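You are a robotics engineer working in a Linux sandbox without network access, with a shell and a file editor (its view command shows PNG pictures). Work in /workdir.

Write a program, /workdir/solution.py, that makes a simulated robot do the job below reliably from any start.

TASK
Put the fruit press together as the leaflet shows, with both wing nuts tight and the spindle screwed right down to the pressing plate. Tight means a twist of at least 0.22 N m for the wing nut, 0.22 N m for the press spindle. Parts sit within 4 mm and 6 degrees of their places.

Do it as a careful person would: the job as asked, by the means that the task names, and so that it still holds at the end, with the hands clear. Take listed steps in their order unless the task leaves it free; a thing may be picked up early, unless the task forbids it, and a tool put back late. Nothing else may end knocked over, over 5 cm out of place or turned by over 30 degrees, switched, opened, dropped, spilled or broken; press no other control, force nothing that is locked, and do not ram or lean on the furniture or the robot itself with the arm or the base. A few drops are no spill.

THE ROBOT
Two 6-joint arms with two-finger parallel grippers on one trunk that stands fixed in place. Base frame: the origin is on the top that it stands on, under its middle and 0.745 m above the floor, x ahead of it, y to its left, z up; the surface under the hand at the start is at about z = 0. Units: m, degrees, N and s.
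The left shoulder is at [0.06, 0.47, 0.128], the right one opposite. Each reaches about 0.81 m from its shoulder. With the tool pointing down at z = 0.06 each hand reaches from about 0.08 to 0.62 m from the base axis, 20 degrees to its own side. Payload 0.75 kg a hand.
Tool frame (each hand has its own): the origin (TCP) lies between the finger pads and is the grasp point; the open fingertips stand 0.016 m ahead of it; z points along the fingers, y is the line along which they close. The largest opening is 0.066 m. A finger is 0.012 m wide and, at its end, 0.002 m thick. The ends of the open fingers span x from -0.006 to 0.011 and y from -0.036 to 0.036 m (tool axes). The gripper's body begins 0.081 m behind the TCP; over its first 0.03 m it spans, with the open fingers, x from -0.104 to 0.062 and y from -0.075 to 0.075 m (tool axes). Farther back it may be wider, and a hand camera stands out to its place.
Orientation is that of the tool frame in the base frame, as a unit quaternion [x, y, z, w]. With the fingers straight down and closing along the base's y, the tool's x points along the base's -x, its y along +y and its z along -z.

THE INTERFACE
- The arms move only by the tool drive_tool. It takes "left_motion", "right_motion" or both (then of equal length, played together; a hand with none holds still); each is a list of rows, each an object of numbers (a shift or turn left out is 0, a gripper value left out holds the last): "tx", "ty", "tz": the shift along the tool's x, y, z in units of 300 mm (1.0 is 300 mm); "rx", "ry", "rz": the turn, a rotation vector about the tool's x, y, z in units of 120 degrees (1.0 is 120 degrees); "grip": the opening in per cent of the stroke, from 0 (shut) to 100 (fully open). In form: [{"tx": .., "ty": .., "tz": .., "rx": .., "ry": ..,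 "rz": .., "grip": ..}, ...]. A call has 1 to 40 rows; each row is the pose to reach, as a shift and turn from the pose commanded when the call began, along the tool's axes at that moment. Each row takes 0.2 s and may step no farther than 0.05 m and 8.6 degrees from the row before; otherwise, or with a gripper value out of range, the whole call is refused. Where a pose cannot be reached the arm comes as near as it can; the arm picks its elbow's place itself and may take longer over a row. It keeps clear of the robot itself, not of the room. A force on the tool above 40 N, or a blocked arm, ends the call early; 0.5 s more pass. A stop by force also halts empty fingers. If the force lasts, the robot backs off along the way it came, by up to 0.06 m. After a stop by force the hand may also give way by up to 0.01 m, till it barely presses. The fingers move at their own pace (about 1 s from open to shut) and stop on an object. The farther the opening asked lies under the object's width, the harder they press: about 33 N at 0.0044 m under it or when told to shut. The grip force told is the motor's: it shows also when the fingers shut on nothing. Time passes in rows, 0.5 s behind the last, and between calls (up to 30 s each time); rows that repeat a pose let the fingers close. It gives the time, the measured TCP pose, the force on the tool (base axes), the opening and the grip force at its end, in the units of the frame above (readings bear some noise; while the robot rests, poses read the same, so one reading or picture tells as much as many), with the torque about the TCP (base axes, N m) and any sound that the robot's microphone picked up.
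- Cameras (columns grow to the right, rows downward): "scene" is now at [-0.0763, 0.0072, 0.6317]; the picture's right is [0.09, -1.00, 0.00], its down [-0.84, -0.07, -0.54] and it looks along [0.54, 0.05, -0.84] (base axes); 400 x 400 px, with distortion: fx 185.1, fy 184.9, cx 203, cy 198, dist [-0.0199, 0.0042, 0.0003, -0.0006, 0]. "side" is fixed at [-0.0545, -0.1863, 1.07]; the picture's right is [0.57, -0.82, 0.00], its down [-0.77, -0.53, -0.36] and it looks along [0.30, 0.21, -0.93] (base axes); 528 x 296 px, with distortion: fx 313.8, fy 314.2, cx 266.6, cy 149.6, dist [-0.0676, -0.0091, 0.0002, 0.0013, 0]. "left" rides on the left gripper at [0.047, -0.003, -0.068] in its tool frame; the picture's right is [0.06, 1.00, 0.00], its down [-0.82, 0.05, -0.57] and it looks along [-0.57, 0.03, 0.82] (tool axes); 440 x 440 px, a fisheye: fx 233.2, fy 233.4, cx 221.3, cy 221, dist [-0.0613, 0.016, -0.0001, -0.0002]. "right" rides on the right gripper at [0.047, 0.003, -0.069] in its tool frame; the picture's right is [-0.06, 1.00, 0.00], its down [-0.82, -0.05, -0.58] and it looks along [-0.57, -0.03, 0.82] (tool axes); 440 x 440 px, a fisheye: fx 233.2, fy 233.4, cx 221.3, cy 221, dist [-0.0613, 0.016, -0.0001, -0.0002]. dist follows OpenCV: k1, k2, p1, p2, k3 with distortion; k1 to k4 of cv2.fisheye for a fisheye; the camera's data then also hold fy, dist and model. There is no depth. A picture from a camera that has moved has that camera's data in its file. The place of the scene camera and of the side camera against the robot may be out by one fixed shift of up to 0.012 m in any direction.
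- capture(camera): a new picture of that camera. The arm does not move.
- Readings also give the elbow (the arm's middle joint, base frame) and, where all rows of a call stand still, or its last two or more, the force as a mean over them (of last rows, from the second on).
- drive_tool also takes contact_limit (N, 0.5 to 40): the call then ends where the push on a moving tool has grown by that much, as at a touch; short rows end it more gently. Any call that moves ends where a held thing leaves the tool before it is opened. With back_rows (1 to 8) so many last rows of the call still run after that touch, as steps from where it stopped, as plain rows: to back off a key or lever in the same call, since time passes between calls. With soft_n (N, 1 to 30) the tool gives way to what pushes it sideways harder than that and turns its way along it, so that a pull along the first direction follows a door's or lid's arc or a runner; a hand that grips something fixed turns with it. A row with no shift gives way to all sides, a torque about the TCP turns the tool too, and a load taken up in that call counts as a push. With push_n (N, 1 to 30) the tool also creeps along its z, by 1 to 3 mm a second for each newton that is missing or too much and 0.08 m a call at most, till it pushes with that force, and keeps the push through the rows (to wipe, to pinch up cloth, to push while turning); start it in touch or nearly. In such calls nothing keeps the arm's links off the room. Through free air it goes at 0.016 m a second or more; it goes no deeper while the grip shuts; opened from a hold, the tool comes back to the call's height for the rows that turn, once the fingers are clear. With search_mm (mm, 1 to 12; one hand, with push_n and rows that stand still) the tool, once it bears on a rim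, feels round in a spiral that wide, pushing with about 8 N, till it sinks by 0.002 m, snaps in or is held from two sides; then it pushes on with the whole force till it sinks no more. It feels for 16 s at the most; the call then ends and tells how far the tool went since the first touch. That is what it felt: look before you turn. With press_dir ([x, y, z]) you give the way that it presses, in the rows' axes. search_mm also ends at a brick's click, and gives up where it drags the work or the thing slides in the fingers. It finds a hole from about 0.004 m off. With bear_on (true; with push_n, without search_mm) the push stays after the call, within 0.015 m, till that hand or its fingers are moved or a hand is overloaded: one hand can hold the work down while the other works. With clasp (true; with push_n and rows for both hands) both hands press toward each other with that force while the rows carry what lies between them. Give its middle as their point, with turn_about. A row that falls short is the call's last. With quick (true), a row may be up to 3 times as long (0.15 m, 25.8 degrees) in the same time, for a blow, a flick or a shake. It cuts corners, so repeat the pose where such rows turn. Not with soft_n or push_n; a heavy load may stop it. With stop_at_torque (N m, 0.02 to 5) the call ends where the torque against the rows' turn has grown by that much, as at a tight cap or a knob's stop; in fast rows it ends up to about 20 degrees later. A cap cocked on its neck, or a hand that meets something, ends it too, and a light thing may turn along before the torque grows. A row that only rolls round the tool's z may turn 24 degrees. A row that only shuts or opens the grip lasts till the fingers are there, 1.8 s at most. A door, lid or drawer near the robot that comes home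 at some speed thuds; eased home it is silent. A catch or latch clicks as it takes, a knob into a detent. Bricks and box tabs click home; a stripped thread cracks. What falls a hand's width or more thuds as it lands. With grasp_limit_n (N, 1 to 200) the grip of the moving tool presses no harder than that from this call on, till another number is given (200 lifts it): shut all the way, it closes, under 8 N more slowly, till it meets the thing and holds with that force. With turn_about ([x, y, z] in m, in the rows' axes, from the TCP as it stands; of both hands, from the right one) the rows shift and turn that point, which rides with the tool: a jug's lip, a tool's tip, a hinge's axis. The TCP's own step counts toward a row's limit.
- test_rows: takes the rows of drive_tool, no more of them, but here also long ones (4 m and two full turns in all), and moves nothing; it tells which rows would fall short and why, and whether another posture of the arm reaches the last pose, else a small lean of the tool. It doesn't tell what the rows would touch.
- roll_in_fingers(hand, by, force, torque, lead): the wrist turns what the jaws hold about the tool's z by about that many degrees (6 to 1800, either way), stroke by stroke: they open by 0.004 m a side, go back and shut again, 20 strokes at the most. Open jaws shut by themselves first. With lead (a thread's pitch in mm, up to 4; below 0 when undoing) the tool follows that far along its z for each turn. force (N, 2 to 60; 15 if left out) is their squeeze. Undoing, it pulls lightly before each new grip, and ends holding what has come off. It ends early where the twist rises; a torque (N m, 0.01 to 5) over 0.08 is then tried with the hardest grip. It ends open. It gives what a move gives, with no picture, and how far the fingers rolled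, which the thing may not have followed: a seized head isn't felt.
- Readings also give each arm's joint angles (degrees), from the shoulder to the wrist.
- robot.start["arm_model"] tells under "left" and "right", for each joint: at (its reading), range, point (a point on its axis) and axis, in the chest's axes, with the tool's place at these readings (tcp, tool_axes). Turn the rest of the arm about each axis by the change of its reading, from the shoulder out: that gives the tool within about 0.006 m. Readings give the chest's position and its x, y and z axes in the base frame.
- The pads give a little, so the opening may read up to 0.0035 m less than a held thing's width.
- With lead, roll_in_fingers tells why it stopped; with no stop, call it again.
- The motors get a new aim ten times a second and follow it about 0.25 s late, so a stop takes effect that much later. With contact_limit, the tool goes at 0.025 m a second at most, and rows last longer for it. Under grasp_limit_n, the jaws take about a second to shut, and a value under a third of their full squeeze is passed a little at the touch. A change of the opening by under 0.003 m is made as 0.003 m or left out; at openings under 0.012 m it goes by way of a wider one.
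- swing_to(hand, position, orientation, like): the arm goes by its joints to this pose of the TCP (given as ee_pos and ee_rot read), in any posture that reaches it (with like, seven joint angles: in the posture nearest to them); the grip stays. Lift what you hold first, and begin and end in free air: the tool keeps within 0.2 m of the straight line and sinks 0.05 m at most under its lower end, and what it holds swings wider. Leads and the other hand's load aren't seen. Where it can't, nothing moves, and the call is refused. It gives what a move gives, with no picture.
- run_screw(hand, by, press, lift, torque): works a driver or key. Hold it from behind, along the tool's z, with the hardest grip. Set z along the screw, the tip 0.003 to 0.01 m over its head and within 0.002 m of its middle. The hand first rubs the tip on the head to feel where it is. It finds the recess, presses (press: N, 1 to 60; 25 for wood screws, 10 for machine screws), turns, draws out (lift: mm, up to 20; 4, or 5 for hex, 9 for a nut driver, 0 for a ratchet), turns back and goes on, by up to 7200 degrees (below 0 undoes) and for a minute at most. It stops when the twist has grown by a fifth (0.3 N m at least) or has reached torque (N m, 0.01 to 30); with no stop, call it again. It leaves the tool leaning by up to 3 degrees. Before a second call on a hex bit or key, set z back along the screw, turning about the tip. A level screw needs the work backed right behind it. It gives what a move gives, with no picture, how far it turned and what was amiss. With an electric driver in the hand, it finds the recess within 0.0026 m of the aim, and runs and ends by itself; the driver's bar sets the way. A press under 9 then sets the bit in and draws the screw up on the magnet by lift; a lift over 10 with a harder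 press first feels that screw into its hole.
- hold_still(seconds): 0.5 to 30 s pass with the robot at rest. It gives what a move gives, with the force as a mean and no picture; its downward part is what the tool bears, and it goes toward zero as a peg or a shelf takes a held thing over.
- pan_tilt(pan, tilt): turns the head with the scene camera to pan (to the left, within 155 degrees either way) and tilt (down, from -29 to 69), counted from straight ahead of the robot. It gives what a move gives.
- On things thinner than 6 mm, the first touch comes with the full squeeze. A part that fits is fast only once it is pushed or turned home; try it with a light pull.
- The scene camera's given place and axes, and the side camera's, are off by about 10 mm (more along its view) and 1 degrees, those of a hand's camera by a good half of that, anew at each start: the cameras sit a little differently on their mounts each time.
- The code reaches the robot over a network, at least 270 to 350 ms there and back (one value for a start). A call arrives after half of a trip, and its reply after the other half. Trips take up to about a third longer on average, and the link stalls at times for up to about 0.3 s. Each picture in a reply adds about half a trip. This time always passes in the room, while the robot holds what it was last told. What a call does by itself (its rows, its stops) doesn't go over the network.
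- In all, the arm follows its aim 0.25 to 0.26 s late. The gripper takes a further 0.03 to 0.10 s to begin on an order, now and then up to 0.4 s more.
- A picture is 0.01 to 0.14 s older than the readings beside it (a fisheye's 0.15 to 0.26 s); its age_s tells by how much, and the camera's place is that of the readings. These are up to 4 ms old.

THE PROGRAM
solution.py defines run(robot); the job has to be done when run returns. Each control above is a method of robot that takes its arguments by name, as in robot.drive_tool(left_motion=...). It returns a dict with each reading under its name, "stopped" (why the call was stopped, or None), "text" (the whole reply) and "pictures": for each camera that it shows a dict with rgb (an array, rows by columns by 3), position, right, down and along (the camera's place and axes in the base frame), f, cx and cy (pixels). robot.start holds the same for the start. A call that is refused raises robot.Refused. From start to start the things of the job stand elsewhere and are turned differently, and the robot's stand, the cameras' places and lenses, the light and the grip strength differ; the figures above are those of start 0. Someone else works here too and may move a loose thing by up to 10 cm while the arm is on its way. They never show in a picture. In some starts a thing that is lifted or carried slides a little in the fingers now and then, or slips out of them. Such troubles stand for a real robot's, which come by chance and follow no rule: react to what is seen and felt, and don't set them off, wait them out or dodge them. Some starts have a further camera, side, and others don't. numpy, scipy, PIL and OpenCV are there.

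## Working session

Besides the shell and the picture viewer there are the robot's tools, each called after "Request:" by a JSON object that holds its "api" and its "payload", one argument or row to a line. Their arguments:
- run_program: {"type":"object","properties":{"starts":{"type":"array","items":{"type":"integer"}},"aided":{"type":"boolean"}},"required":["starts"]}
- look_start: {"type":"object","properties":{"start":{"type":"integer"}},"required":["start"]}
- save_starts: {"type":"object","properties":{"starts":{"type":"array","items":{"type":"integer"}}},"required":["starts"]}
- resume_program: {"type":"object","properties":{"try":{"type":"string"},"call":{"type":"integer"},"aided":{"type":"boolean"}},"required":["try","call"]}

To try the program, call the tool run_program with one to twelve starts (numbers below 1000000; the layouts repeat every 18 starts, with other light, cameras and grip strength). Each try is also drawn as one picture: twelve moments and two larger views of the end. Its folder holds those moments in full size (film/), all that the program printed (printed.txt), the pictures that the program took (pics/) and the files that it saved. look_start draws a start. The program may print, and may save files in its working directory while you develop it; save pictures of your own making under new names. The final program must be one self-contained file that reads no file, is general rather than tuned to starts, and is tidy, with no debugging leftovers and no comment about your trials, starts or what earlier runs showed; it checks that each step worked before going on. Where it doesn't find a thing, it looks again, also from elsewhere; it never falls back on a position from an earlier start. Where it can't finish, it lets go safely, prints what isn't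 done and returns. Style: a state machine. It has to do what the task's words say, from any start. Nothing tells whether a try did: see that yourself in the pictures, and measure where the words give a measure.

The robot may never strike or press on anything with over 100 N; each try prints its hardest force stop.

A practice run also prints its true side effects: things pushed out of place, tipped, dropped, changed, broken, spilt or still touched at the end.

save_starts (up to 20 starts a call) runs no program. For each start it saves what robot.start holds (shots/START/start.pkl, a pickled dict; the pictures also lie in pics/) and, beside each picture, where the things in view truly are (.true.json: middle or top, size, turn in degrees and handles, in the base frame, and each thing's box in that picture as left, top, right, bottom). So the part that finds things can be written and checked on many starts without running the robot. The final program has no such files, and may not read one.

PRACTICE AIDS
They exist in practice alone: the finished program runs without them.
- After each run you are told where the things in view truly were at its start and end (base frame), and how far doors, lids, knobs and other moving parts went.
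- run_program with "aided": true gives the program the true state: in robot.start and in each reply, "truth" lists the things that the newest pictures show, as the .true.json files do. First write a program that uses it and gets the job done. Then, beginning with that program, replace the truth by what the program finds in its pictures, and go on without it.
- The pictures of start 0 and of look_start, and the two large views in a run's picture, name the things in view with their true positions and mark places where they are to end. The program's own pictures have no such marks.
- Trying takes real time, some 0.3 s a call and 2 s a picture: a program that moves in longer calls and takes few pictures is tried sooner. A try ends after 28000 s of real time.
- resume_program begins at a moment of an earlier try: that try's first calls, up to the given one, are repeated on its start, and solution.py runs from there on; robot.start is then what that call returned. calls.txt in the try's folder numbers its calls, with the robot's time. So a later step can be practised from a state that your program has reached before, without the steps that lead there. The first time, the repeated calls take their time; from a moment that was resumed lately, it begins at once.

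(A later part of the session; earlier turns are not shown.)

```bash
cd /workdir; cat src/g_survey.py src/h_plan.py src/i_eyes.py
```

```text
# -------------------------------------------------------------------- survey

# Kinds in the order in which they are sought: how many, the yaws to try, and the least score that counts.
SOUGHT = {'base': (1, range(-45, 46, 3), 0.55), 'rack': (2, range(0, 180, 3), 0.4), 'hoop': (1, [0], 0.6), 'beam': (1, range(0, 180, 3), 0.6),
          'plate': (1, [0], 0.45), 'pot': (6, [0], 0.45), 'leaflet': (1, range(-30, 31, 3), 0.45), 'block': (1, range(0, 90, 10), 0.6),
          'spindle': (1, range(0, 360, 10), 0.45), 'nut': (2, [0], 0.6)}


def survey(view):
    """Everything that one picture of the whole table shows: a list of (kind, pose on the table, score)."""
    found = []
    for kind, (count, yaws, least) in SOUGHT.items():
        span = (0.48, 0.7) if kind in ('pot', 'leaflet') else (0.32, 0.6)
        for _ in range(count):
            score, T = search(view, kind, (0.28, 0), span, 0.004, yaws)[0]
            if score < least:
                break
            found.append((kind, T @ turn(Y, 30 * (kind == 'leaflet')), score))
            for corners in Thing(kind, T).hulls if kind not in ('spindle', 'leaflet') else ():
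                view.hide(apply(T, corners))
            if kind == 'rack':
                view.hide(apply(T, loft([(rect(226, 12), 12), (rect(226, 12), 107)]).reshape(-1, 3) * MM))
    return found


def gauge(view, base):
    """The base's pose as a camera sees it that may be well off its believed place, and how well it matches."""
    fits = []
    for rise in (0, -0.016, 0.016):
        raised = copy.copy(view)
        raised.T = up(rise) @ view.T
        T = up(-rise) @ search(raised, 'base', base.T[:2, 3], (0.06, 0.06), 0.002, [heading(base.T[:3, 0])])[0][1]
        fits += [fit(view, base.shape, T @ turn(Z, yaw), (8, 8, 8, 2, 2, 4), (16, 6, 4, 3, 2), pivot=T @ up(0.04)) for yaw in (0, -7, 7)]
    return max(fits, key=lambda found: found[1])[:2]


def calibrate(sightings, base):
    """Find both arms' joint offsets and camera mounts from (arm, motor angles, base in the camera's frame).

    Returns the base's pose and the share of the sightings that agree with it."""
    arms = list(dict.fromkeys(arm for arm, _, _ in sightings))
    sigma = np.r_[30, 30, 10, np.tile([1, 1, 1, 2, 2, 2, 0.3, 0.8, 0.8, 0.2, 0.2, 0.2], len(arms))]
    moved = lambda x: base @ placed(x[0] * MM, x[1] * MM, x[2])

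    def errors(x):
        rows = []
        for arm, read, seen in sightings:
            own = x[3:].reshape(-1, 12)[arms.index(arm)]
            E = inv(moved(x) @ up(0.04)) @ arm.chain.tool(read + own[:6]) @ arm.finger_view @ nudge(own[6:]) @ seen @ up(0.04)
            rows.append(np.r_[E[:3, 3] / MM, rotvec(E)] / [0.4, 0.4, 0.6, 0.3, 0.3, 0.3])
        return np.array(rows)

    x = np.zeros(len(sigma))
    for scale in (1000, 30, 10, 5, 4, 4):
        E = errors(x)
        weight = np.repeat(1 / (1 + (norm(E, axis=1) / scale) ** 2), 6)
        J = np.stack([(errors(x + 1e-3 * e) - E).ravel() / 1e-3 for e in np.eye(len(x))], 1)
        x = x - np.linalg.solve(J.T * weight @ J + np.diag(sigma ** -2), J.T @ (weight * E.ravel()) + x / sigma ** 2)
    for arm, own in zip(arms, x[3:].reshape(-1, 12)):
        arm.offset, arm.mount = own[:6], arm.finger_view @ nudge(own[6:])
    log('calibration', x, norm(errors(x), axis=1))  # dev
    return moved(x), np.mean(norm(errors(x), axis=1) < 6)


# ------------------------------------------------------------------ planning

DOWN = turn(Y, 180)
PAD, TIP = np.array([4, 0, 8]) * MM, np.array([4, 0, 11]) * MM  # points between the fingertips, in the tool's frame
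STANDOFF, HOVER, PLAY = 0.045, 0.014, 0.010  # from a grip to its approach, over a rim, and of the open fingers round a thing
REGRASP = 14.0  # what it costs to put a thing down and take it anew
COMFORT = np.array([10, 10, 26, 10, 12, 15])  # degrees that each joint should stay from its limits

Hold = namedtuple('Hold', 'cost width T arm', defaults=[None])
Seat = namedtuple('Seat', 'holder place rim')
Jaws = namedtuple('Jaws', 'width closing pad')
# A screw is run down in a `grip`, and tightened by a `wrench`: fingers part open, their edges pushing on its two arms.
Thread = namedtuple('Thread', 'pitch end height grip wrench')
# How a part is held, how many turns leave it the same, how it rests, how far (mm, degrees) it may lie askew in the fingers and how
# much farther once it has slid, the step (mm) in which it gropes for its seat, and the circles (m) in which it is shaken there.
Part = namedtuple('Part', 'holds turns rests wobble slide grope shakes thread', defaults=[(1.5, 0, 3, 0, 5, 0), 1.5, (0,), None])


def grasp(point, closing, lean=0.0, roll=0.0, pad=PAD):
    """A tool pose from above with its pads at a point (mm); `closing` is the heading of the line on which they close.

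    A positive lean lowers the camera's side."""
    return shift(np.array(point) * MM) @ turn(Z, closing - 90) @ DOWN @ turn(Y, -lean) @ turn(X, roll) @ shift(-pad)


def sideways(point, lean, roll=0.0):
    """A tool pose for a thing that lies on its side, closing along the thing's axis."""
    return shift(np.array(point) * MM) @ turn(X, 90 + roll) @ grasp((0, 0, 0), 90, lean, pad=TIP)


def lying(axis, deg, height, middle):
    return up(height * MM) @ turn(axis, deg) @ up(-middle * MM)


def turns(count):
    return [turn(Z, 360 * k / count) for k in range(count)]


def seat_pose(seat):
    return seat.holder.T @ seat.place if seat.holder else seat.place


UPRIGHT = np.eye(4)
PARTS = {
    'stave': Part([Hold(abs(lean - 15) / 8 + 2 * (lean < 0), 0.0106, grasp((0, 0, STAVE_LENGTH - 11), 90, lean))
                   for lean in (-20, -10, 0, 8, 15, 22, 30, 38)], 2, [], (1.5, 1, 1, 0.6, 2.5, 1)),
    'hoop': Part([Hold(abs(lean - 10) / 8, 0.016, grasp((63.2, 0, 14), 0, lean)) for lean in (0, 10, 20)],
                 12, [UPRIGHT], (1, 1, 1, 1, 1, 0.5), shakes=(0, 0.002, 0.004)),
    'plate': Part([Hold(abs(lean - 25) / 8, 0.026, grasp((0, 0, PLATE_HEIGHT - 6), 0, lean)) for lean in (15, 25, 35, 42)],
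                  12, [UPRIGHT], (1, 1, 1, 2, 2, 0.5)),
    'beam': Part([Hold(abs(lean - 30) / 8 + abs(x) / 2, 0.030, grasp((x, 0, 12.5), 90, lean))
                  for x in (0, -25, 25, -50, 50) for lean in (0, 10, 20, 30, 36)],
                 2, [UPRIGHT], (1.5, 0.7, 0.7, 0.7, 1, 1), shakes=(0, 0.002, 0.004)),
    'nut': Part([Hold(abs(lean) / 25, 0.041, grasp((0, 0, 20.5), 0, lean, pad=TIP))
                 for lean in (-140, -125, -108, -90, -75, -60, -48, -38, -20, 0, 20, 35, 57, 66, 78, 90, 108, 124)] +
                [Hold(6, 0.012, sideways((0, 0, 6), lean)) for lean in (-30, -15, 0, 15, 30, 45)],
                2, [lying(X, 90, 9, 9), UPRIGHT], (1, 1, 1, 3, 3, 3), shakes=(0, 0.0015),
                thread=Thread(0.00125, POST_TOP + BEAM_HEIGHT, 21.4, Jaws(0.040, 0, 0.002 * Z), Jaws(0.026, 62, 0.003 * X + 0.002 * Z))),
    'spindle': Part([Hold(abs(abs(lean) - 55) / 14 + (38 - z) / 8 + 3 * (lean < 0) + abs(roll) / 2, 0.011, grasp((0, 0, z), roll, lean, pad=TIP))
                     for z in (22, 36) for lean in (-120, -102, -85, 55, 70, 85, 102, 116) for roll in (0, -14, 14)] +
                    [Hold(1 + abs(roll) / 2, 0.015, sideways((x, 0, 76), lean, roll))
                     for x in (-22, 22) for lean in (-20, 0, 20, 36) for roll in (0, -18, 18)],
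                    2, [lying(X, -85.5, 8.5, 38)], (0.1, 0.5, 0.1, 1.5, 0.1, 0.5), np.zeros(6), 2.5, (0, 0.0012, 0.0025),
                    Thread(0.00175, PLATE_FLOOR + PLATE_HEIGHT + 1.5, 76, Jaws(0.017, 90, -0.018 * Z), Jaws(0.034, 80, 0.002 * X - 0.018 * Z))),
}


class Planner:
    """Chooses the arm, the hold and the places by which a thing gets to its seat at the least cost."""

    def __init__(self, world, arms):
        self.world, self.arms = world, arms

    def strain(self, arm, angles, opening, skip):
        """The cost of each run of postures: it grows as room and joint travel run short, and is infinite without them."""
        cost = np.full(len(angles), np.inf)
        good = easy(angles).all(1) & (np.ptp(angles, axis=1).max(1) < 90)
        if good.any():
            q = angles[good]
            room = self.world.clearance(arm, q, opening, 0.012, skip).min(1) / MM
            travel = np.minimum(q.min(1) - LIMITS[0], LIMITS[1] - q.max(1))
            cost[good] = np.where(room > 0, 12 - room, np.inf) + 0.25 * np.maximum(COMFORT - travel, 0).sum(1)
        return cost

    def costs(self, thing, poses, rims, holds):
        """What it costs to take the thing from each pose, or to leave it there (rows), with each hold (columns)."""
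        lifts, columns = np.array([up(rim + HOVER) for rim in rims]), []
        for hold in holds:
            T = np.array(poses) @ hold.T
            angles = hold.arm.chain.joints(np.stack([lifts @ T, T, T @ up(-STANDOFF / 2), T @ up(-STANDOFF)], 1))
            columns.append(self.strain(hold.arm, angles, hold.width + PLAY, [thing]))
        return np.array(columns).T

    def holds(self, thing):
        part = PARTS[thing.kind]
        return [hold._replace(T=S @ hold.T, arm=arm) for arm in self.arms for hold in part.holds for S in turns(part.turns)]

    def spots(self, thing):
        """Free seats on the table and in the racks where the thing can wait."""
        if thing.kind == 'stave':
            return [Seat(rack, place @ S, 0.016) for rack in self.world.all('rack') for place in SLOTS for S in turns(2)
                    if all(gap(rider.T, rack.T @ place)[0] > 0.02 for rider in rack.riders)]
        grid = np.array([(x, y, 0.005) for x in np.arange(0.14, 0.52, 0.03) for y in np.arange(-0.39, 0.4, 0.03)])
        room, seats, skin = self.world.distance(grid, 0.11, [thing]), [], thing.skin()
        for _ in range(9):
            middle = grid[room.argmax()]
            room[norm(grid - middle, axis=1) < 0.09] = -1
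            seats += [Seat(None, placed(*middle[:2], z=0.002) @ S @ rest, 0) for rest in PARTS[thing.kind].rests for S in turns(12)]
        room = self.world.distance(np.array([apply(seat.place, skin) for seat in seats]), 0.03, [thing]).min(1)
        return [seat for seat, free in zip(seats, room) if free > 0.02]

    def prospects(self, thing, goals, spots):
        """The cost still to come after putting the thing on each seat, and after lifting it with each hold."""
        seats, holds = goals + spots, self.holds(thing)
        costs = self.costs(thing, [seat_pose(seat) for seat in seats], [seat.rim for seat in seats], holds)
        after = np.r_[np.zeros(len(goals)), np.full(len(spots), np.inf)]
        for _ in range(3):
            lifted = (after[:, None] + costs).min(0) + [hold.cost for hold in holds]
            after[len(goals):] = (costs[len(goals):] + lifted).min(1) + REGRASP
        return after, lifted

    def pick(self, things, goals, noise):
        """Which of the things to take, and how; noise stirs the choice, for another try."""
        for detours in (False, True):
            choices = []
            for thing in things:
                holds, lifted = self.holds(thing), self.prospects(thing, goals, self.spots(thing) if detours else [])[1]
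                total = self.costs(thing, [thing.T], [0.016], holds)[0] + lifted
                choices += zip(total + noise * np.random.default_rng(int(noise)).random(len(holds)), [thing] * len(holds), holds)
            cost, thing, hold = min(choices, key=lambda choice: choice[0])
            if cost < REGRASP + noise:
                break
        log('PICK', thing.kind, thing.middle / MM, 'cost', cost, 'detours', detours, hold.arm.hand, 'hold %.1f' % hold.cost, 'lean %.0f' % (angle(hold.T[:3, 2], -Z) * np.sign(-hold.T[2, 0])), hold.arm.chain.joints(thing.T @ hold.T))  # dev
        if np.isinf(cost):
            raise Setback('no way to take the ' + thing.kind)
        return thing, hold

    def put(self, arm, goals):
        """Where the arm is to put what it holds: on one of the goals, or else on a spot from which they can be reached."""
        thing, hold = arm.held, Hold(0, arm.width, arm.grasp, arm)
        for detours in (False, True):
            spots = self.spots(thing) if detours else []
            seats = goals + spots
            after = np.minimum(self.prospects(thing, goals, spots)[0], 1000) if goals else 0
            total = self.costs(thing, [seat_pose(seat) for seat in seats], [seat.rim for seat in seats], [hold])[:, 0] + after if seats else [np.inf]
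            if min(total) < REGRASP:
                break
        log('PUT', thing.kind, 'cost', float(min(total)), 'goal' if np.argmin(total) < len(goals) else 'spot', seat_pose(seats[np.argmin(total)])[:3, 3] / MM, arm.chain.joints(seat_pose(seats[np.argmin(total)]) @ arm.grasp))  # dev
        if np.isinf(min(total)):
            raise Setback('nowhere to put the ' + thing.kind)
        return seats[np.argmin(total)]

    def screw_holds(self, thing, jaws, tilts):
        point = 0, 0, PARTS[thing.kind].thread.height
        return [Hold(abs(lean) / 4 + abs(roll) / 2, jaws.width, S @ grasp(point, jaws.closing, lean, roll, jaws.pad))
                for lean, roll in tilts for S in turns(2)]

    def entry(self, thing):
        """The arm that is to turn a screw, and the hold by which its open fingers come round it."""
        arm = min(self.arms, key=lambda arm: norm(arm.chain.shoulder[:2] - thing.T[:2, 3]))
        holds = self.screw_holds(thing, PARTS[thing.kind].thread.grip, row((0, -10, 10, -20, 20, 30), 0, -7, 7, -14, 14))
        poses = np.array([[thing.T @ hold.T @ up(-back) for back in (0, 0.03, 0.06)] for hold in holds])
        total = self.strain(arm, arm.chain.joints(poses), OPEN, [thing, *self.world.all('beam')]) + [hold.cost for hold in holds]
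        if np.isinf(total.min()):
            raise Setback('cannot reach the ' + thing.kind)
        return holds[total.argmin()]._replace(arm=arm)

    def stroke(self, arm, thing, jaws, most):
        """The hold that turns a screw farthest in one go, up to `most` degrees, and how far that is."""
        holds = self.screw_holds(thing, jaws, [(0, 0), (7, 0), (-7, 0), (14, 0), (-14, 0), (0, 6), (0, -6)] + row((-8, 8), -5, 5))
        sweeps = np.arange(-5, most + 6, 5)
        angles = arm.chain.joints(np.array([[thing.T @ turn(Z, -sweep) @ hold.T for sweep in sweeps] for hold in holds]))
        good = easy(angles) & (angles[..., 2] > 27)
        good[:, 1:] &= abs(np.diff(angles, axis=1)).max(2) < 30
        sweep = sweeps[np.maximum(np.cumprod(good, 1).sum(1) - 2, 0)]
        best = np.argmax(sweep - 8 * np.array([hold.cost for hold in holds]) - np.nan_to_num(abs(angles[:, 0, 5] - arm.q[5])) / 100)
        if sweep[best] < 20:
            raise Setback('cannot turn the ' + thing.kind)
        return holds[best], sweep[best]


# ------------------------------------------------------- reaching and looking

MATCHES, PRESS_MATCHES = 0.42, 0.3  # the share of a thing's edges that a picture has to meet; less for the press, which hides itself
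# How far (mm, degrees) a thing at rest may be from where it was last seen.
SPREAD = {'base': (1, 1, 0.4, 0.1, 0.1, 0.4), 'rack': (4, 4, 0.5, 0.2, 0.2, 1.5), 'stave': (3, 3, 0.4, 0.5, 0.5, 2),
          'hoop': (3, 3, 0.4, 0.2, 0.2, 0.01), 'plate': (3, 3, 0.4, 0.2, 0.2, 0.01), 'beam': (3, 3, 0.5, 0.2, 0.2, 1.5),
          'block': (3, 3, 0.5, 0.2, 0.2, 5), 'nut': (2, 2, 0.5, 3, 3, 7), 'spindle': (2, 2, 0.7, 3, 3, 6)}
TABLE_CELLS = np.array(row((0.14, 0.36, 0.57), -0.42, -0.14, 0.14, 0.42))


class Eyes:
    """Moving the arms through free air, and finding things with their cameras."""

    def __init__(self, robot):
        self.robot = robot
        self.arms = Arm(robot, 'left'), Arm(robot, 'right')
        self.world, self.base = World(self.arms), None

    def travel(self, arm, T, opening=None):
        goal = arm.chain.joints(T)
        if not np.isfinite(goal).all():
            raise Setback('out of reach')
        arm.through(self.world.route(arm, goal, max(opening or 0, arm.opening)), grip=opening)

    def park(self, arm):
        T = shift([0.27, 1.06 * arm.chain.shoulder[1], 0.27]) @ DOWN
        if gap(arm.T, T)[0] > 0.04:
            self.travel(arm, T)

    def go(self, arm, T, opening=None):
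        """Take a tool to a pose, with the other arm out of its way."""
        self.park(self.arms[arm is self.arms[0]])
        self.travel(arm, T, opening)

    def vantages(self, arm, target, distance, tilts=(0, 20, 40), room=0.03):
        """Joint angles from which the hand's camera sees a point from this far."""
        poses = [shift(target) @ turn(Z, around) @ turn(Y, tilt) @ S @ DOWN @ shift([-0.03, 0, 0.068 - distance])
                 for tilt in tilts for around in range(0, 360 if tilt else 1, 30) for S in turns(12)]
        angles = arm.chain.joints(np.array(poses))
        angles = angles[easy(angles) & (angles[:, 2] > 25) & np.all(abs(angles[:, 3:]) < [80, 117, 160], 1)]
        load = apply(inv(arm.grasp), arm.held.skin()) if arm.held else np.zeros((0, 3))
        return angles[self.world.clearance(arm, angles, OPEN, 2 * room, load=load) > room]

    def face(self, target, distance, anew=False):
        """A hand camera's view of a point, from nearby, or if `anew` from another side than the hand is on."""
        for arm in sorted(self.arms, key=lambda arm: norm(arm.chain.shoulder - target) + 0.3 * bool(arm.held)):
            angles = self.vantages(arm, target, distance)
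            if len(angles):
                poses = arm.chain.tool(angles)
                cost = norm((angles - arm.q) * [1, 1, 1, 1, 1, 0.4], axis=1) + 2 * abs(np.degrees(np.arccos(-poses[:, 2, 2].clip(-1, 1))) - 20)
                cost -= 1500 * anew * np.minimum(norm((poses @ arm.mount - arm.T @ arm.mount)[:, :3, 3], axis=1), 0.15)
                self.go(arm, poses[cost.argmin()], None if arm.held else OPEN)
                return arm.look()
        raise Nowhere('nowhere to look from')

    def refit(self, view, thing, sigma=None, reaches=(16, 3, 2), pivot=None, laden=False):
        """The thing's pose as the view shows it near the believed one, how well it matches, and how many edge points are in view."""
        own, shape = (thing.family(), thing.laden()) if laden or thing.kind == 'rack' else ([thing], thing.shape)
        others = [(other.shape, other.T) for other in self.world.things
                  if other.seen and other not in own and norm(other.middle[:2] - thing.middle[:2]) < 0.2]
        pivot = shift(thing.middle) if pivot is None else pivot
        spacing = np.clip(np.ptp(thing.corners, axis=0).max() / norm(thing.middle - view.T[:3, 3]) / 20, 0.007, 0.014)
        T, score, count = fit(view, shape, thing.T, SPREAD[thing.kind] if sigma is None else sigma, reaches, others, pivot, spacing)
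        keep_fit(view, thing.kind, thing.T, T, score, sigma=sigma, reaches=reaches, pivot=pivot, spacing=spacing, own=[(o.kind, o.T) for o in own], others=[(o.kind, o.T) for o in self.world.things if o.seen and o not in own and norm(o.middle[:2] - thing.middle[:2]) < 0.2])  # dev
        E = inv(pivot) @ T @ inv(thing.T) @ pivot  # dev
        log('  fit', getattr(view, 'dev', ''), thing.kind, '%.2f n%d' % (score, count), E[:3, 3] / MM, rotvec(E))  # dev
        return T, score * min(count / 25, 1), count

    def enough(self, thing):
        return PRESS_MATCHES if thing.kind in ('base', 'beam') and thing.root is self.base else MATCHES

    def detect(self, view, thing, centre, span):
        """Seek a thing round a point of the table in one view. Tells whether it is there, and if so notes its pose."""
        kind, before, yaw = thing.kind, thing.T, heading(thing.T[:3, 0])
        rivals = [other for other in self.world.things if other.seen and other not in thing.family()
                  and (other.kind in (kind, 'stave') or other in self.base.family())]
        plain = view.without(apply(other.T, hull) for other in rivals for hull in other.hulls)
        bands = {'base': yaw + np.arange(-45, 45, 3).reshape(3, -1), 'rack': [yaw + np.arange(-90, 90, 2)], 'beam': [np.arange(0, 180, 2)]}
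        guesses, best = [before] * (kind == 'base' and norm(before[:2, 3] - centre) < span), (0, before)
        for yaws in bands.get(kind, [SOUGHT[kind][1]]):
            score, T = search(plain, kind, centre, (span, span), 0.003, yaws)[0]
            log('  search', view.dev, kind, score, T[:2, 3] / MM)  # dev
            if score > 0.25 and kind in ('nut', 'spindle'):
                score, T = match(plain, thing.shape, [placed(*T[:2, 3]) @ S @ rest for rest in PARTS[kind].rests for S in turns(36)])
                log('  match', score)  # dev
                score -= 0.1
            guesses += [T] * (score > (0.1 if kind == 'base' else 0.25))
        for T in guesses:
            thing.move(T)
            sigma = np.multiply(SPREAD[kind], [6, 6, 1, 1, 1, 6] if kind == 'base' else 1)
            T, score, _ = self.refit(view, thing, sigma, (6, 3, 2) if kind == 'nut' else (16, 3, 2), laden=True)
            best = max(best, (score, T), key=lambda pair: pair[0])
        found = best[0] > self.enough(thing)
        thing.move(best[1] if found else before)
        return found

    def locate(self, thing):
        """Find a thing where it was last, from two sides, or else anywhere on the table."""
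        before, home = thing.middle, thing.middle[:2]
        cells = sorted(TABLE_CELLS, key=lambda cell: norm(cell - home))
        distance = 0.33 if thing is self.base else 0.27
        for centre, anew in [(home, False), (home, True)] + [(cell, anew) for cell in cells for anew in (False, True)]:
            with suppress(Nowhere):
                view = self.face(np.r_[centre, 0.02], distance, anew)
                if not self.detect(view, thing, centre, 0.15):
                    continue
                if norm(thing.middle[:2] - centre) > 0.04 and not self.detect(self.face(thing.middle, distance), thing, thing.middle[:2], 0.03):
                    continue
                thing.sure = norm(thing.middle - before) < 0.004
                for member in thing.family() if thing.kind == 'rack' else [thing]:
                    member.seen = True
                log('LOCATED', thing.kind, thing.middle / MM, 'yaw %.0f' % heading(thing.T[:3, 0]), 'moved %.1f' % (norm(thing.middle - before) / MM))  # dev
                return
        raise Setback('cannot find the ' + thing.kind)

    def confirm(self, view, thing, sigma=None, reaches=(16, 3, 2)):
        """The thing's pose as the view shows it; it is to be sought anew if the view has something else there."""
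        T, score, count = self.refit(view, thing, sigma, reaches)
        if score > self.enough(thing):
            return T
        doubted = thing.root if thing.kind == 'beam' else thing
        if count > 25 and score < self.enough(thing) * count / 100 and not doubted.sure:
            doubted.seen = False
            raise Setback('the %s is not where it was' % thing.kind)
        return thing.T

    def inspect(self, arm):
        """Look how the held thing lies in the fingers, which it may have slid in. Returns the view."""
        view, thing = arm.look(), arm.held
        thing.T = arm.T @ inv(arm.grasp)
        part = PARTS[thing.kind]
        fits = [self.refit(view, thing, sigma, (24, 3, 2), arm.T @ shift(PAD)) for sigma in (part.wobble, np.add(part.wobble, part.slide))]
        T, score, _ = fits[int(fits[1][1] > fits[0][1] + 0.03)]
        if score > (MATCHES if thing.kind == 'spindle' else 0.3):
            thing.T, arm.grasp = T, inv(T) @ arm.T
        return view
```

```bash
cd /workdir; cat src/j_hands.py src/k_job.py
```

```text
# ------------------------------------------------------------------ handling

GROPE = [(0, 0), (0, 0), (1, 0), (-1, 0), (0, 0.7), (0, -0.7), (2, 0), (-2, 0)]  # across and along the line on which the fingers close
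SNUG, TIGHT, FIRM = 0.10, 0.28, 0.38  # N m beyond the wrist's own friction: at a thread's end, the least that will do, and the aim


class Hands(Eyes):
    """Taking, seating and screwing."""

    def __init__(self, robot):
        super().__init__(robot)
        self.planner = Planner(self.world, self.arms)

    def take(self, thing, hold):
        arm = hold.arm
        self.go(arm, thing.T @ hold.T @ up(-STANDOFF), OPEN)
        view, before = arm.look(), thing.middle
        if thing.holder and thing.holder.kind == 'rack':
            thing.holder.move(self.confirm(view, thing.holder))
        thing.T = self.confirm(view, thing)
        if norm(thing.middle - before) > 0.01:
            raise Setback('the %s has moved' % thing.kind)
        T = thing.T @ hold.T
        arm.grip(min(hold.width + 2 * PLAY, OPEN))
        arm.line(T @ up(-STANDOFF / 2), grip=hold.width + PLAY)
        arm.line(T, step=0.008)
        arm.settle(T, PAD, 1.2 * MM, 2)
        if arm.height < 0.008 and thing.kind != 'hoop':
            arm.press(up(-arm.height - 0.002) @ T)
            arm.relax()
            log('  table at %.1f' % (arm.height / MM), arm.miss(T, PAD) / MM, arm.reply[arm.hand + '_wrist_force'])  # dev
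            thing.T = up(arm.height) @ thing.T
        arm.grip(0)
        log('  gripped', arm.opening / MM, arm.reply[arm.hand + '_grip_force'], inv(T)[:3] @ arm.T[:, 3] / MM)  # dev
        if not -0.0045 < arm.opening - hold.width < 0.003:
            thing.seen = False
            raise Setback('missed the ' + thing.kind)
        slid = inv(thing.T @ hold.T)[:3] @ arm.T[:, 3] * [1, 0, 1]
        arm.held, arm.grasp, arm.width, arm.misses = thing, hold.T @ shift(slid), arm.opening + MM, 0
        rise = 0.016 + HOVER if thing.kind != 'plate' or not thing.holder else 0.11
        thing.attach(None)
        thing.sure = False
        arm.line(up(rise) @ arm.T, step=0.012)
        if thing.kind != 'stave':
            self.inspect(arm)

    def lower(self, arm, goal, rim):
        """Let the held thing down to its goal, past a rim that lies this far above it. Tells whether it got there."""
        T, foot = goal @ arm.grasp, inv(arm.grasp)[:3, 3]
        if not rim:
            arm.line(T, step=0.008, free=False)
            return True
        for edge, aim in [(rim, rim - 0.006)] * (rim > 0.009) + [(0 if rim > 0.009 else rim, -0.003)]:
            if edge == rim or rim > 0.05:
                arm.line(up(edge + 0.004) @ T)
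                arm.settle(up(edge + 0.004) @ T, foot)
            for shake in PARTS[arm.held.kind].shakes if edge == rim else (0,):
                arm.press(up(aim) @ T, shake)
                log('  lower aim %.1f' % (aim / MM), shake, -arm.miss(T, foot) / MM, arm.reply[arm.hand + '_wrist_force'])  # dev
                if -arm.miss(T, foot)[2] < (aim + 0.0035 if aim > 0 else np.clip(rim / 2, 0.002, 0.005)):
                    break
            else:
                return False
        self.inspect(arm)
        log('  lowered', (arm.held.T[:3, 3] - goal[:3, 3]) / MM, 'tilt %.1f' % angle(arm.held.T[:3, 2], goal[:3, 2]))  # dev
        return (apply(arm.held.T, arm.held.corners) - apply(goal, arm.held.corners))[:, 2].max() < np.clip(rim / 2, 0.003, 0.007)

    def way_in(self, arm, seat):
        """The held thing's poses on its way to a seat. A stave begins where its foot shows against the dish, clear of the others."""
        goal = seat_pose(seat)
        for lean in (0, 5, 10, 15) if arm.held.kind == 'stave' else ():
            high = up(0.1) @ about(goal[:3, 3], turn(unit(np.cross(Z, arm.chain.shoulder - goal[:3, 3])), lean)) @ goal
            way = [shift(0.025 * unit((seat.holder.T - goal)[:3, 3] * [1, 1, 0])) @ high, high, up(seat.rim + HOVER) @ goal]
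            if np.isfinite(self.planner.strain(arm, arm.chain.joints(np.array([way]) @ arm.grasp), arm.width, [])[0]):
                return way
        return [up(seat.rim + HOVER) @ goal]

    def seat(self, arm, seat):
        """Bring the held thing into a seat, aiming by sight and trying round about, and let go of it there."""
        thing, goal = arm.held, seat_pose(seat)
        self.go(arm, self.way_in(arm, seat)[0] @ arm.grasp)
        for across, along in GROPE:
            view = self.inspect(arm)
            if np.isinf(self.planner.costs(thing, [goal], [seat.rim], [Hold(0, arm.width, arm.grasp, arm)])[0, 0]):
                raise Setback('the %s has turned in the fingers' % thing.kind)
            way = self.way_in(arm, seat)
            log('  way', len(way), round(angle(way[0][:3, 2], Z)))  # dev
            if len(way) > 1:
                arm.line(*(T @ arm.grasp for T in way[1:]))
                view = arm.look()
            if seat.holder:
                root = seat.holder.root
                T = self.confirm(view, seat.holder, SPREAD[root.kind], (5, 3, 2))
                goal, T = T @ seat.place, blend(root.T, T @ inv(seat.holder.T) @ root.T, 0.4)
                root.move(placed(*T[:2, 3], heading(T[:3, 0]), root.T[2, 3]))
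            aside = apply(turn(Z, heading(arm.T[:3, 1])), [along, across, 0]) * PARTS[thing.kind].grope * MM
            if self.lower(arm, shift(aside) @ goal, seat.rim):
                break
            arm.line(*(T @ arm.grasp for T in self.way_in(arm, seat)[::-1]))
        else:
            if seat.holder:
                seat.holder.root.seen = False
            arm.misses += 1
            raise Setback('the %s does not go in' % thing.kind)
        arm.relax()
        arm.grip(arm.width + 0.006)
        arm.held, thing.T = None, seat_pose(seat)
        thing.attach(seat.holder)
        arm.line(arm.T @ up(-STANDOFF), step=0.012)
        arm.grip(OPEN)

    def verify(self, thing, arm=None):
        """Look whether a thing stands where it was put, from the arm's place and if need be from elsewhere. Returns its pose."""
        stave, tilt = thing.kind == 'stave', 4 if thing.kind == 'spindle' else 1.5
        sigma, reaches = ((0.7, 0.7, 0.7, 1, 1, 1.5), (5, 3, 2)) if stave else (np.maximum(SPREAD[thing.kind], [0, 0, 3, tilt, tilt, 0]), (16, 3, 2))
        for attempt in range(4):
            T, score, _ = self.refit(arm.look() if arm and not attempt else self.face(thing.middle, 0.2, True), thing, sigma, reaches)
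            if score > MATCHES - 0.04 * attempt:
                thing.seen = True
                return thing.T if stave else T
        thing.attach(None)
        thing.seen = False
        raise Setback('the %s has not stayed' % thing.kind)

    def track(self, arm, thing):
        """See how far a screw has got; it may have stayed behind the fingers."""
        view, believed, fits = arm.look(), thing.T, []
        for lag in (0, 12, 24):
            thing.T = believed @ turn(Z, lag)
            fits.append(self.refit(view, thing, (1, 1, 1.5, 0.3, 0.3, 5), (24, 3, 2)))
            if fits[-1][1] > MATCHES + 0.12:
                break
        T, score, _ = max(fits, key=lambda found: found[1])
        thing.T = placed(*blend(believed, T, 0.5)[:2, 3], heading(T[:3, 0]), T[2, 3]) if score > MATCHES else believed
        return score > MATCHES

    def engage(self, arm, thing, jaws, most):
        """Bring the open fingers round a screw and set them for a stroke. Returns the tool's pose and how far it can turn."""
        hold, sweep = self.planner.stroke(arm, thing, jaws, most)
        arm.orbit(thing.T @ hold.T, jaws.pad, grip=OPEN, quick=True)
        if not self.track(arm, thing):
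            self.unseen += 1
        arm.settle(thing.T @ hold.T, jaws.pad, 1.0 * MM, 2)
        log('STROKE', thing.kind, 'left %.1f' % (thing.T[2, 3] / MM - PARTS[thing.kind].thread.end), 'sweep', sweep, 'cost', hold.cost, arm.q)  # dev
        return thing.T @ hold.T, sweep

    def release(self, arm, thing, start):
        """Note how far the tool has turned a screw since the pose `start`, and let go of it."""
        turned = wrap(heading(start[:3, 1]) - heading(arm.T[:3, 1]) - 90) + 90
        log('  turned %.1f' % turned, 'twist', arm.twist, 'dz %.1f' % ((arm.T[2, 3] - start[2, 3]) / MM), 'open %.1f' % (arm.opening / MM), arm.reply[arm.hand + '_wrist_force'])  # dev
        thing.T = up(-PARTS[thing.kind].thread.pitch * turned / 360) @ thing.T @ turn(Z, -turned)
        arm.relax(OPEN)

    def spin(self, arm, thing):
        """Give a screw half a turn. Tells whether it has come to the end of its thread."""
        thread = PARTS[thing.kind].thread
        T, sweep = self.engage(arm, thing, thread.grip, 180)
        arm.grip(0)
        start, width, left = arm.T, arm.opening, thing.T[2, 3] - thread.end * MM
        if abs(width - thread.grip.width) > 0.005:
            raise Setback('missed the ' + thing.kind)
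        step = 7.2 if left > thread.pitch / 2 + 0.0015 else 4.0
        stopped = arm.swivel(T, thing.T[:3, 3], sweep, thread.pitch * sweep / 360 + MM, step, free=False, stop_at_torque=SNUG)
        slipped = abs(arm.opening - width) > 0.003
        self.release(arm, thing, start)
        return (stopped or slipped) and left < thread.pitch / 2 + 0.003

    def tighten(self, arm, thing):
        """Turn a snug screw on in small steps, feeling the twist after each. Tells whether it got tight."""
        jaws = PARTS[thing.kind].thread.wrench
        T, sweep = self.engage(arm, thing, jaws, 75)
        arm.grip(jaws.width)
        degrees, twists, loads, start = 0, [], [0], None
        while degrees < sweep and loads[-1] < FIRM and sum(load > TIGHT for load in loads) < 6:
            degrees += np.clip((FIRM - max(loads)) / 0.12, 0.8, 3)
            arm.follow([arm.chain.joints(about(thing.T[:3, 3], turn(Z, -degrees)) @ T)], free=False, stop_at_torque=2 * FIRM)
            twists.append(arm.twist)
            loads.append(arm.twist - np.clip(np.median(twists[:3]), 0.04, 0.25))
            start = start if start is not None or loads[-1] < SNUG / 2 else arm.T
            log('  tighten %.1f' % degrees, 'twist', arm.twist, 'load %.2f' % loads[-1], 'turned %.1f' % -rotvec(arm.T @ inv(T))[2], 'open %.1f' % (arm.opening / MM), arm.reply[arm.hand + '_wrist_force'])  # dev
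        self.release(arm, thing, arm.T if start is None else start)
        self.track(arm, thing)
        return loads[-1] >= FIRM or sum(load > TIGHT for load in loads) >= 3

    def screw(self, thing):
        """Run a nut or the spindle down its thread, stroke by stroke, until it is tight."""
        hold, self.unseen = self.planner.entry(thing), 0
        arm, heights, tight = hold.arm, [], False
        self.go(arm, thing.T @ hold.T @ up(-0.06), OPEN)
        self.track(arm, thing)
        arm.line(thing.T @ hold.T)
        while not tight and self.unseen < 6 and (len(heights) < 8 or heights[-8] - heights[-1] > 0.0015):
            tight = self.spin(arm, thing) and self.tighten(arm, thing)
            heights.append(thing.T[2, 3])
        self.withdraw(arm, thing)
        if not tight or abs(thing.T[2, 3] - PARTS[thing.kind].thread.end * MM) > 0.003:
            raise Setback('the %s does not run down' % thing.kind)

    def withdraw(self, arm, thing):
        """Take the open fingers off a screw, leaning them first if the arm is too short to lift them straight."""
        hold = self.planner.entry(thing)
        if not easy(arm.chain.joints(arm.T @ up(-0.06))):
            arm.orbit(thing.T @ hold.T, PARTS[thing.kind].thread.grip.pad)
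        arm.line(arm.T @ up(-0.06))


# ----------------------------------------------------------------------- job

NEEDED = ('rack', 'rack', 'hoop', 'plate', 'beam', 'nut', 'nut', 'spindle')
PATIENCE = 8  # setbacks in one step before the job is given up


class Step:
    """One part of the leaflet: which kind goes into which seat of which holder."""

    def __init__(self, name, kind, holder, place, rim, count):
        self.name, self.kind, self.holder, self.rim = name, kind, holder, rim * MM
        self.places = [place @ S for S in turns(count)]
        self.thing, self.checked, self.tight, self.setbacks = None, False, False, 0

    @property
    def done(self):
        return self.checked and (self.tight or not PARTS[self.kind].thread)


def leaflet():
    """The steps in the leaflet's order: the left staves, the right ones, hoop, plate, beam, wing nuts and spindle."""
    at = lambda x, z, yaw=0: placed(x * MM, 0, yaw, z * MM)
    steps = [Step('stave %d' % (k + 1), 'stave', 'base', turn(Z, 30 * k) @ at(SOCKET_RING, SOCKET_FLOOR, 90), SOCKET_TOP - SOCKET_FLOOR, 2)
             for k in range(12)]
    steps += [Step('hoop', 'hoop', 'base', at(0, HOOP_SEAT, 15), 11, 12), Step('pressing plate', 'plate', 'base', at(0, PLATE_FLOOR), 99, 12),
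              Step('beam', 'beam', 'base', at(0, POST_TOP, 90), STUD_TOP - POST_TOP, 2)]
    steps += [Step(name, 'nut', 'base', turn(Z, yaw) @ at(POST, STUD_TOP - 3.4), 4, 24) for name, yaw in (('left wing nut', 90), ('right wing nut', -90))]
    return steps + [Step('spindle', 'spindle', 'beam', at(0, -0.7), BEAM_HEIGHT + 0.7, 24)]


def askew(T, aim):
    return gap(T, aim)[0] > 0.0035 or angle(T[:3, 2], aim[:3, 2]) > 5


class Job(Hands):
    """The state machine. Each state is a method that returns the next one."""

    def __init__(self, robot):
        super().__init__(robot)
        self.steps = leaflet()
        self.step, self.calibrated = self.steps[0], False

    def run(self, state=None):
        state = state or self.choose
        while state:
            try:
                state = state()
            except (Setback, self.robot.Refused) as trouble:
                log('SETBACK', self.step.name, state.__name__, trouble)  # dev
                self.step.setbacks += 1
                self.trouble = trouble
                state = self.recover

    def choose(self):
        if not self.base:
            return self.survey
        if not self.calibrated:
            return self.calibrate
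        self.step = next((step for step in self.steps if not step.done), None)
        if not self.step:
            return self.finish
        checkpoint(self, self.step)  # dev
        if self.missing():
            return self.find
        if any(arm.held for arm in self.arms):
            return self.place
        return self.pick if not self.step.thing else self.wind if self.step.checked else self.check

    def missing(self):
        return [thing for thing in self.world.things if thing.shape and not thing.seen and (not thing.holder or thing.holder.seen)]

    def goals(self):
        holder = self.world.all(self.step.holder)[0]
        return [Seat(holder, place, self.step.rim) for place in self.step.places]

    def survey(self):
        """Learn how the hand cameras sit, clear the view, and get the lay of the table from the head's camera."""
        for arm in self.arms:
            arm.line(up(max(0.29 - arm.T[2, 3], MM)) @ shift(-0.1 * (arm.T[:3, 3] - arm.chain.shoulder) * [1, 1, 0]) @ arm.T, step=0.03, grip=OPEN)
            picture = self.robot.capture(camera=arm.hand)['pictures'][arm.hand]
            arm.mount = arm.finger_view = fit_mount(picture, MOUNTS[arm.hand], arm.opening)[0]
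            self.park(arm)
        found = []
        for pan, tilt in ((0, 62), (0, 52), (12, 60), (-12, 60)):
            self.robot.pan_tilt(pan=pan, tilt=tilt)
            more = survey(View(self.robot.capture(camera='scene')['pictures']['scene']))
            found += [(kind, T) for kind, T, _ in more if all(kind != other or gap(T, U)[0] > 0.05 for other, U in found)]
            kinds = [kind for kind, _ in found]
            if all(kinds.count(kind) >= SOUGHT[kind][0] for kind in ('base', 'rack', 'hoop', 'plate', 'beam', 'leaflet')):
                break
        if 'base' not in kinds:
            raise Setback('cannot find the base')
        for kind, T in found:
            log('SURVEY', kind, T[:2, 3] / MM, heading(T[:3, 0]))  # dev
            if len(self.world.all(kind)) < SOUGHT[kind][0]:
                self.world.add(kind, T)
        self.base = self.world.all('base')[0]
        for kind in NEEDED:
            if len(self.world.all(kind)) < NEEDED.count(kind):
                self.world.add(kind, (self.world.all('block') * (kind == 'spindle') + self.world.all(kind) + [self.base])[0].T)
        for rack in self.world.all('rack'):
            for place in SLOTS:
                self.world.add('stave', rack.T @ place).attach(rack)
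        return self.calibrate

    def calibrate(self):
        """Look at the base from all round with each hand, and learn from that where the hands truly are."""
        sightings, base = [], self.base
        for arm in self.arms:
            angles = self.vantages(arm, base.T[:3, 3] + 0.04 * Z, 0.27, (0, 15, 30), 0.04)
            spread, chosen = angles * [2, 2, 2, 1, 1, 0.5], [norm(angles - arm.q, axis=1).argmin()]
            while len(chosen) < 6 + min(self.step.setbacks, 3):
                chosen.append(norm(spread[:, None] - spread[chosen], axis=2).min(1).argmax())
            for q in sorted(angles[chosen], key=lambda q: q[5]):
                self.go(arm, arm.chain.tool(q))
                view = arm.look()
                T, score = gauge(view, base)
                keep_fit(view, 'base', T, T, score)  # dev
                log('gauge', arm.hand, q, score)  # dev
                if score > 0.45:
                    sightings.append((arm, arm.read, inv(view.T) @ T))
        if any(sum(seer is arm for seer, _, _ in sightings) < 4 for arm in self.arms):
            self.locate(base)
            raise Setback('cannot see the base well')
        T, share = calibrate(sightings, base.T)
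        if share < 0.75:
            raise Setback('the views of the base disagree')
        correction = shift(T[:3, 3] - base.T[:3, 3])
        for thing in self.world.things:
            if thing.kind not in ('mast', 'shoulder'):
                thing.T = correction @ thing.T
        base.T, base.seen, self.calibrated = T, True, True
        return self.choose

    def find(self):
        """Look closely at the nearest of the things whose place is not known for sure."""
        arm = min(self.arms, key=lambda arm: abs(arm.T[1, 3]))
        small = lambda thing: thing.kind in ('nut', 'spindle')
        thing = min(self.missing(), key=lambda thing: (small(thing), norm(thing.middle - arm.T[:3, 3])))
        if thing.holder:
            thing.T, thing.sure = self.verify(thing), True
        else:
            self.locate(thing)
        return self.choose

    def pick(self):
        loose = [thing for thing in self.world.all(self.step.kind) if all(thing is not step.thing for step in self.steps)]
        if len(loose) > 6:
            loose = sorted(loose, key=lambda thing: -thing.T[1, 3])[:-6]
        self.take(*self.planner.pick(loose, self.goals(), 3.0 * self.step.setbacks))
        return self.place

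    def place(self):
        """Put the held thing into its seat, or down for a better hold."""
        arm = next(arm for arm in self.arms if arm.held)
        thing, goals = arm.held, self.goals() if arm.misses < 2 else []
        seat = self.planner.put(arm, goals)
        self.seat(arm, seat)
        if any(seat is goal for goal in goals):
            self.step.thing, self.step.tight, self.base.sure = thing, False, False
            return self.check(arm)
        thing.T = self.verify(thing, arm)
        return self.choose

    def check(self, arm=None):
        """Look whether the step's part sits in its place; if not, it has to be taken anew."""
        thing, self.step.thing = self.step.thing, None
        aim, thing.T = thing.T, self.verify(thing, arm)
        log('PLACED', self.step.name, (thing.T[:3, 3] - aim[:3, 3]) / MM, 'tilt %.1f' % angle(thing.T[:3, 2], aim[:3, 2]), 'clock', max(a.reply['clock'] for a in self.arms))  # dev
        if askew(thing.T, aim):
            thing.T = self.verify(thing)
            log('  second look', (thing.T[:3, 3] - aim[:3, 3]) / MM, 'tilt %.1f' % angle(thing.T[:3, 2], aim[:3, 2]))  # dev
            if askew(thing.T, aim):
                raise Setback('the %s sits askew' % thing.kind)
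        thing.T = placed(*aim[:2, 3], heading(thing.T[:3, 0]), thing.T[2, 3]) if PARTS[thing.kind].thread else aim
        self.step.thing, self.step.checked = thing, True
        return self.choose

    def wind(self):
        self.screw(self.step.thing)
        log('TIGHT', self.step.name, self.step.thing.T[:3, 3] / MM)  # dev
        self.step.tight = True
        return self.choose

    def recover(self):
        """Note what has left the fingers, and get them clear of whatever they are at."""
        for arm in self.arms:
            if arm.held and arm.opening < arm.width - 0.004:
                self.lose(arm)
            with suppress(Setback, self.robot.Refused):
                if self.world.clearance(arm, arm.q, arm.opening, 0.02) < 0.015 or arm.held:
                    if not arm.held:
                        arm.grip(min(arm.opening + PLAY, OPEN))
                    arm.line(up(0.025) @ arm.T if arm.held else arm.T @ up(-STANDOFF))
        return self.choose if self.step.setbacks < PATIENCE else self.give_up

    def lose(self, arm):
        """The held thing has fallen: it has to be found, and the press looked over if it may have been hit."""
        thing, arm.held = arm.held, None
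        thing.T = arm.T @ inv(arm.grasp)
        thing.T, thing.seen = placed(*thing.middle[:2]), False
        log('LOST', thing.kind, arm.T[:3, 3] / MM)  # dev
        if gap(thing.T, self.base.T)[0] < 0.25:
            self.base.seen = False
            for step in self.steps:
                step.checked &= step.kind == 'stave' or step.tight

    def give_up(self):
        for arm in self.arms:
            with suppress(Setback, self.robot.Refused):
                if arm.held:
                    self.seat(arm, self.planner.put(arm, []))
        print('Stopped: %s. Not done: %s.' % (self.trouble, ', '.join(step.name for step in self.steps if not step.done)))
        return self.finish

    def finish(self):
        for arm in self.arms:
            with suppress(Setback, self.robot.Refused):
                self.park(arm)
        log('FINISH', [step.name for step in self.steps if not step.done], 'setbacks', sum(step.setbacks for step in self.steps), 'clock', max(arm.reply['clock'] for arm in self.arms))  # dev


def run(robot):
    Job(robot).run()
```

```bash
cd /workdir; for s in 36 37 38 39 40 41 42 43 44 45 46 47; do echo "== $s"; grep -E "SETBACK|LOST|FINISH" runs/017_start$s/log.txt | cut -c1-150; done; for s in 37 39 45 47; do echo "== $s"; tail -8 runs/017_start$s/log.txt | cut -c1-170; done
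```

```text
== 36
FINISH [] setbacks 0 clock 1633.4
== 37
SETBACK stave 10 place the stave does not go in
== 38
SETBACK hoop pick the hoop is not where it was
FINISH [] setbacks 1 clock 1798.3
== 39
SETBACK stave 7 place the stave does not go in
== 40
SETBACK spindle wind out of reach
SETBACK spindle wind row 1 steps farther than a row can; nothing moved
SETBACK spindle wind row 1 steps farther than a row can; nothing moved
SETBACK spindle wind row 1 steps farther than a row can; nothing moved
SETBACK spindle wind row 1 steps farther than a row can; nothing moved
SETBACK spindle wind row 1 steps farther than a row can; nothing moved
SETBACK spindle wind row 1 steps farther than a row can; nothing moved
SETBACK spindle wind row 1 steps farther than a row can; nothing moved
FINISH ['spindle'] setbacks 8 clock 1450.2
== 41
SETBACK right wing nut place the nut has turned in the fingers
SETBACK right wing nut place the nut has turned in the fingers
SETBACK right wing nut place the nut has turned in the fingers
SETBACK right wing nut place the nut has turned in the fingers
FINISH [] setbacks 4 clock 1824.2
== 42
FINISH [] setbacks 0 clock 1789.1
== 43
FINISH [] setbacks 0 clock 1811.3
== 44
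FINISH [] setbacks 0 clock 1727.7
== 45
SETBACK stave 7 place the stave does not go in
== 46
FINISH [] setbacks 0 clock 1683.8
== 47
SETBACK stave 4 place the stave does not go in
== 37
  File "solution.py", line 1318, in locate
    if not self.detect(view, thing, centre, 0.15):
           ~~~~~~~~~~~^^^^^^^^^^^^^^^^^^^^^^^^^^^
  File "solution.py", line 1292, in detect
    guesses, best = [before] * (kind == 'base' and norm(before[:2, 3] - centre) < span), (0, before)
                    ~~~~~~~~~^~~~~~~~~~~~~~~~~~~~~~~~~~~~~~~~~~~~~~~~~~~~~~~~~~~~~~~~~~
TypeError: can't multiply sequence by non-int of type 'numpy.bool'

== 39
  File "solution.py", line 1318, in locate
    if not self.detect(view, thing, centre, 0.15):
           ~~~~~~~~~~~^^^^^^^^^^^^^^^^^^^^^^^^^^^
  File "solution.py", line 1292, in detect
    guesses, best = [before] * (kind == 'base' and norm(before[:2, 3] - centre) < span), (0, before)
                    ~~~~~~~~~^~~~~~~~~~~~~~~~~~~~~~~~~~~~~~~~~~~~~~~~~~~~~~~~~~~~~~~~~~
TypeError: can't multiply sequence by non-int of type 'numpy.bool'

== 45
  File "solution.py", line 1318, in locate
    if not self.detect(view, thing, centre, 0.15):
           ~~~~~~~~~~~^^^^^^^^^^^^^^^^^^^^^^^^^^^
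  File "solution.py", line 1292, in detect
    guesses, best = [before] * (kind == 'base' and norm(before[:2, 3] - centre) < span), (0, before)
                    ~~~~~~~~~^~~~~~~~~~~~~~~~~~~~~~~~~~~~~~~~~~~~~~~~~~~~~~~~~~~~~~~~~~
TypeError: can't multiply sequence by non-int of type 'numpy.bool'

== 47
  File "solution.py", line 1318, in locate
    if not self.detect(view, thing, centre, 0.15):
           ~~~~~~~~~~~^^^^^^^^^^^^^^^^^^^^^^^^^^^
  File "solution.py", line 1292, in detect
    guesses, best = [before] * (kind == 'base' and norm(before[:2, 3] - centre) < span), (0, before)
                    ~~~~~~~~~^~~~~~~~~~~~~~~~~~~~~~~~~~~~~~~~~~~~~~~~~~~~~~~~~~~~~~~~~~
TypeError: can't multiply sequence by non-int of type 'numpy.bool'
```

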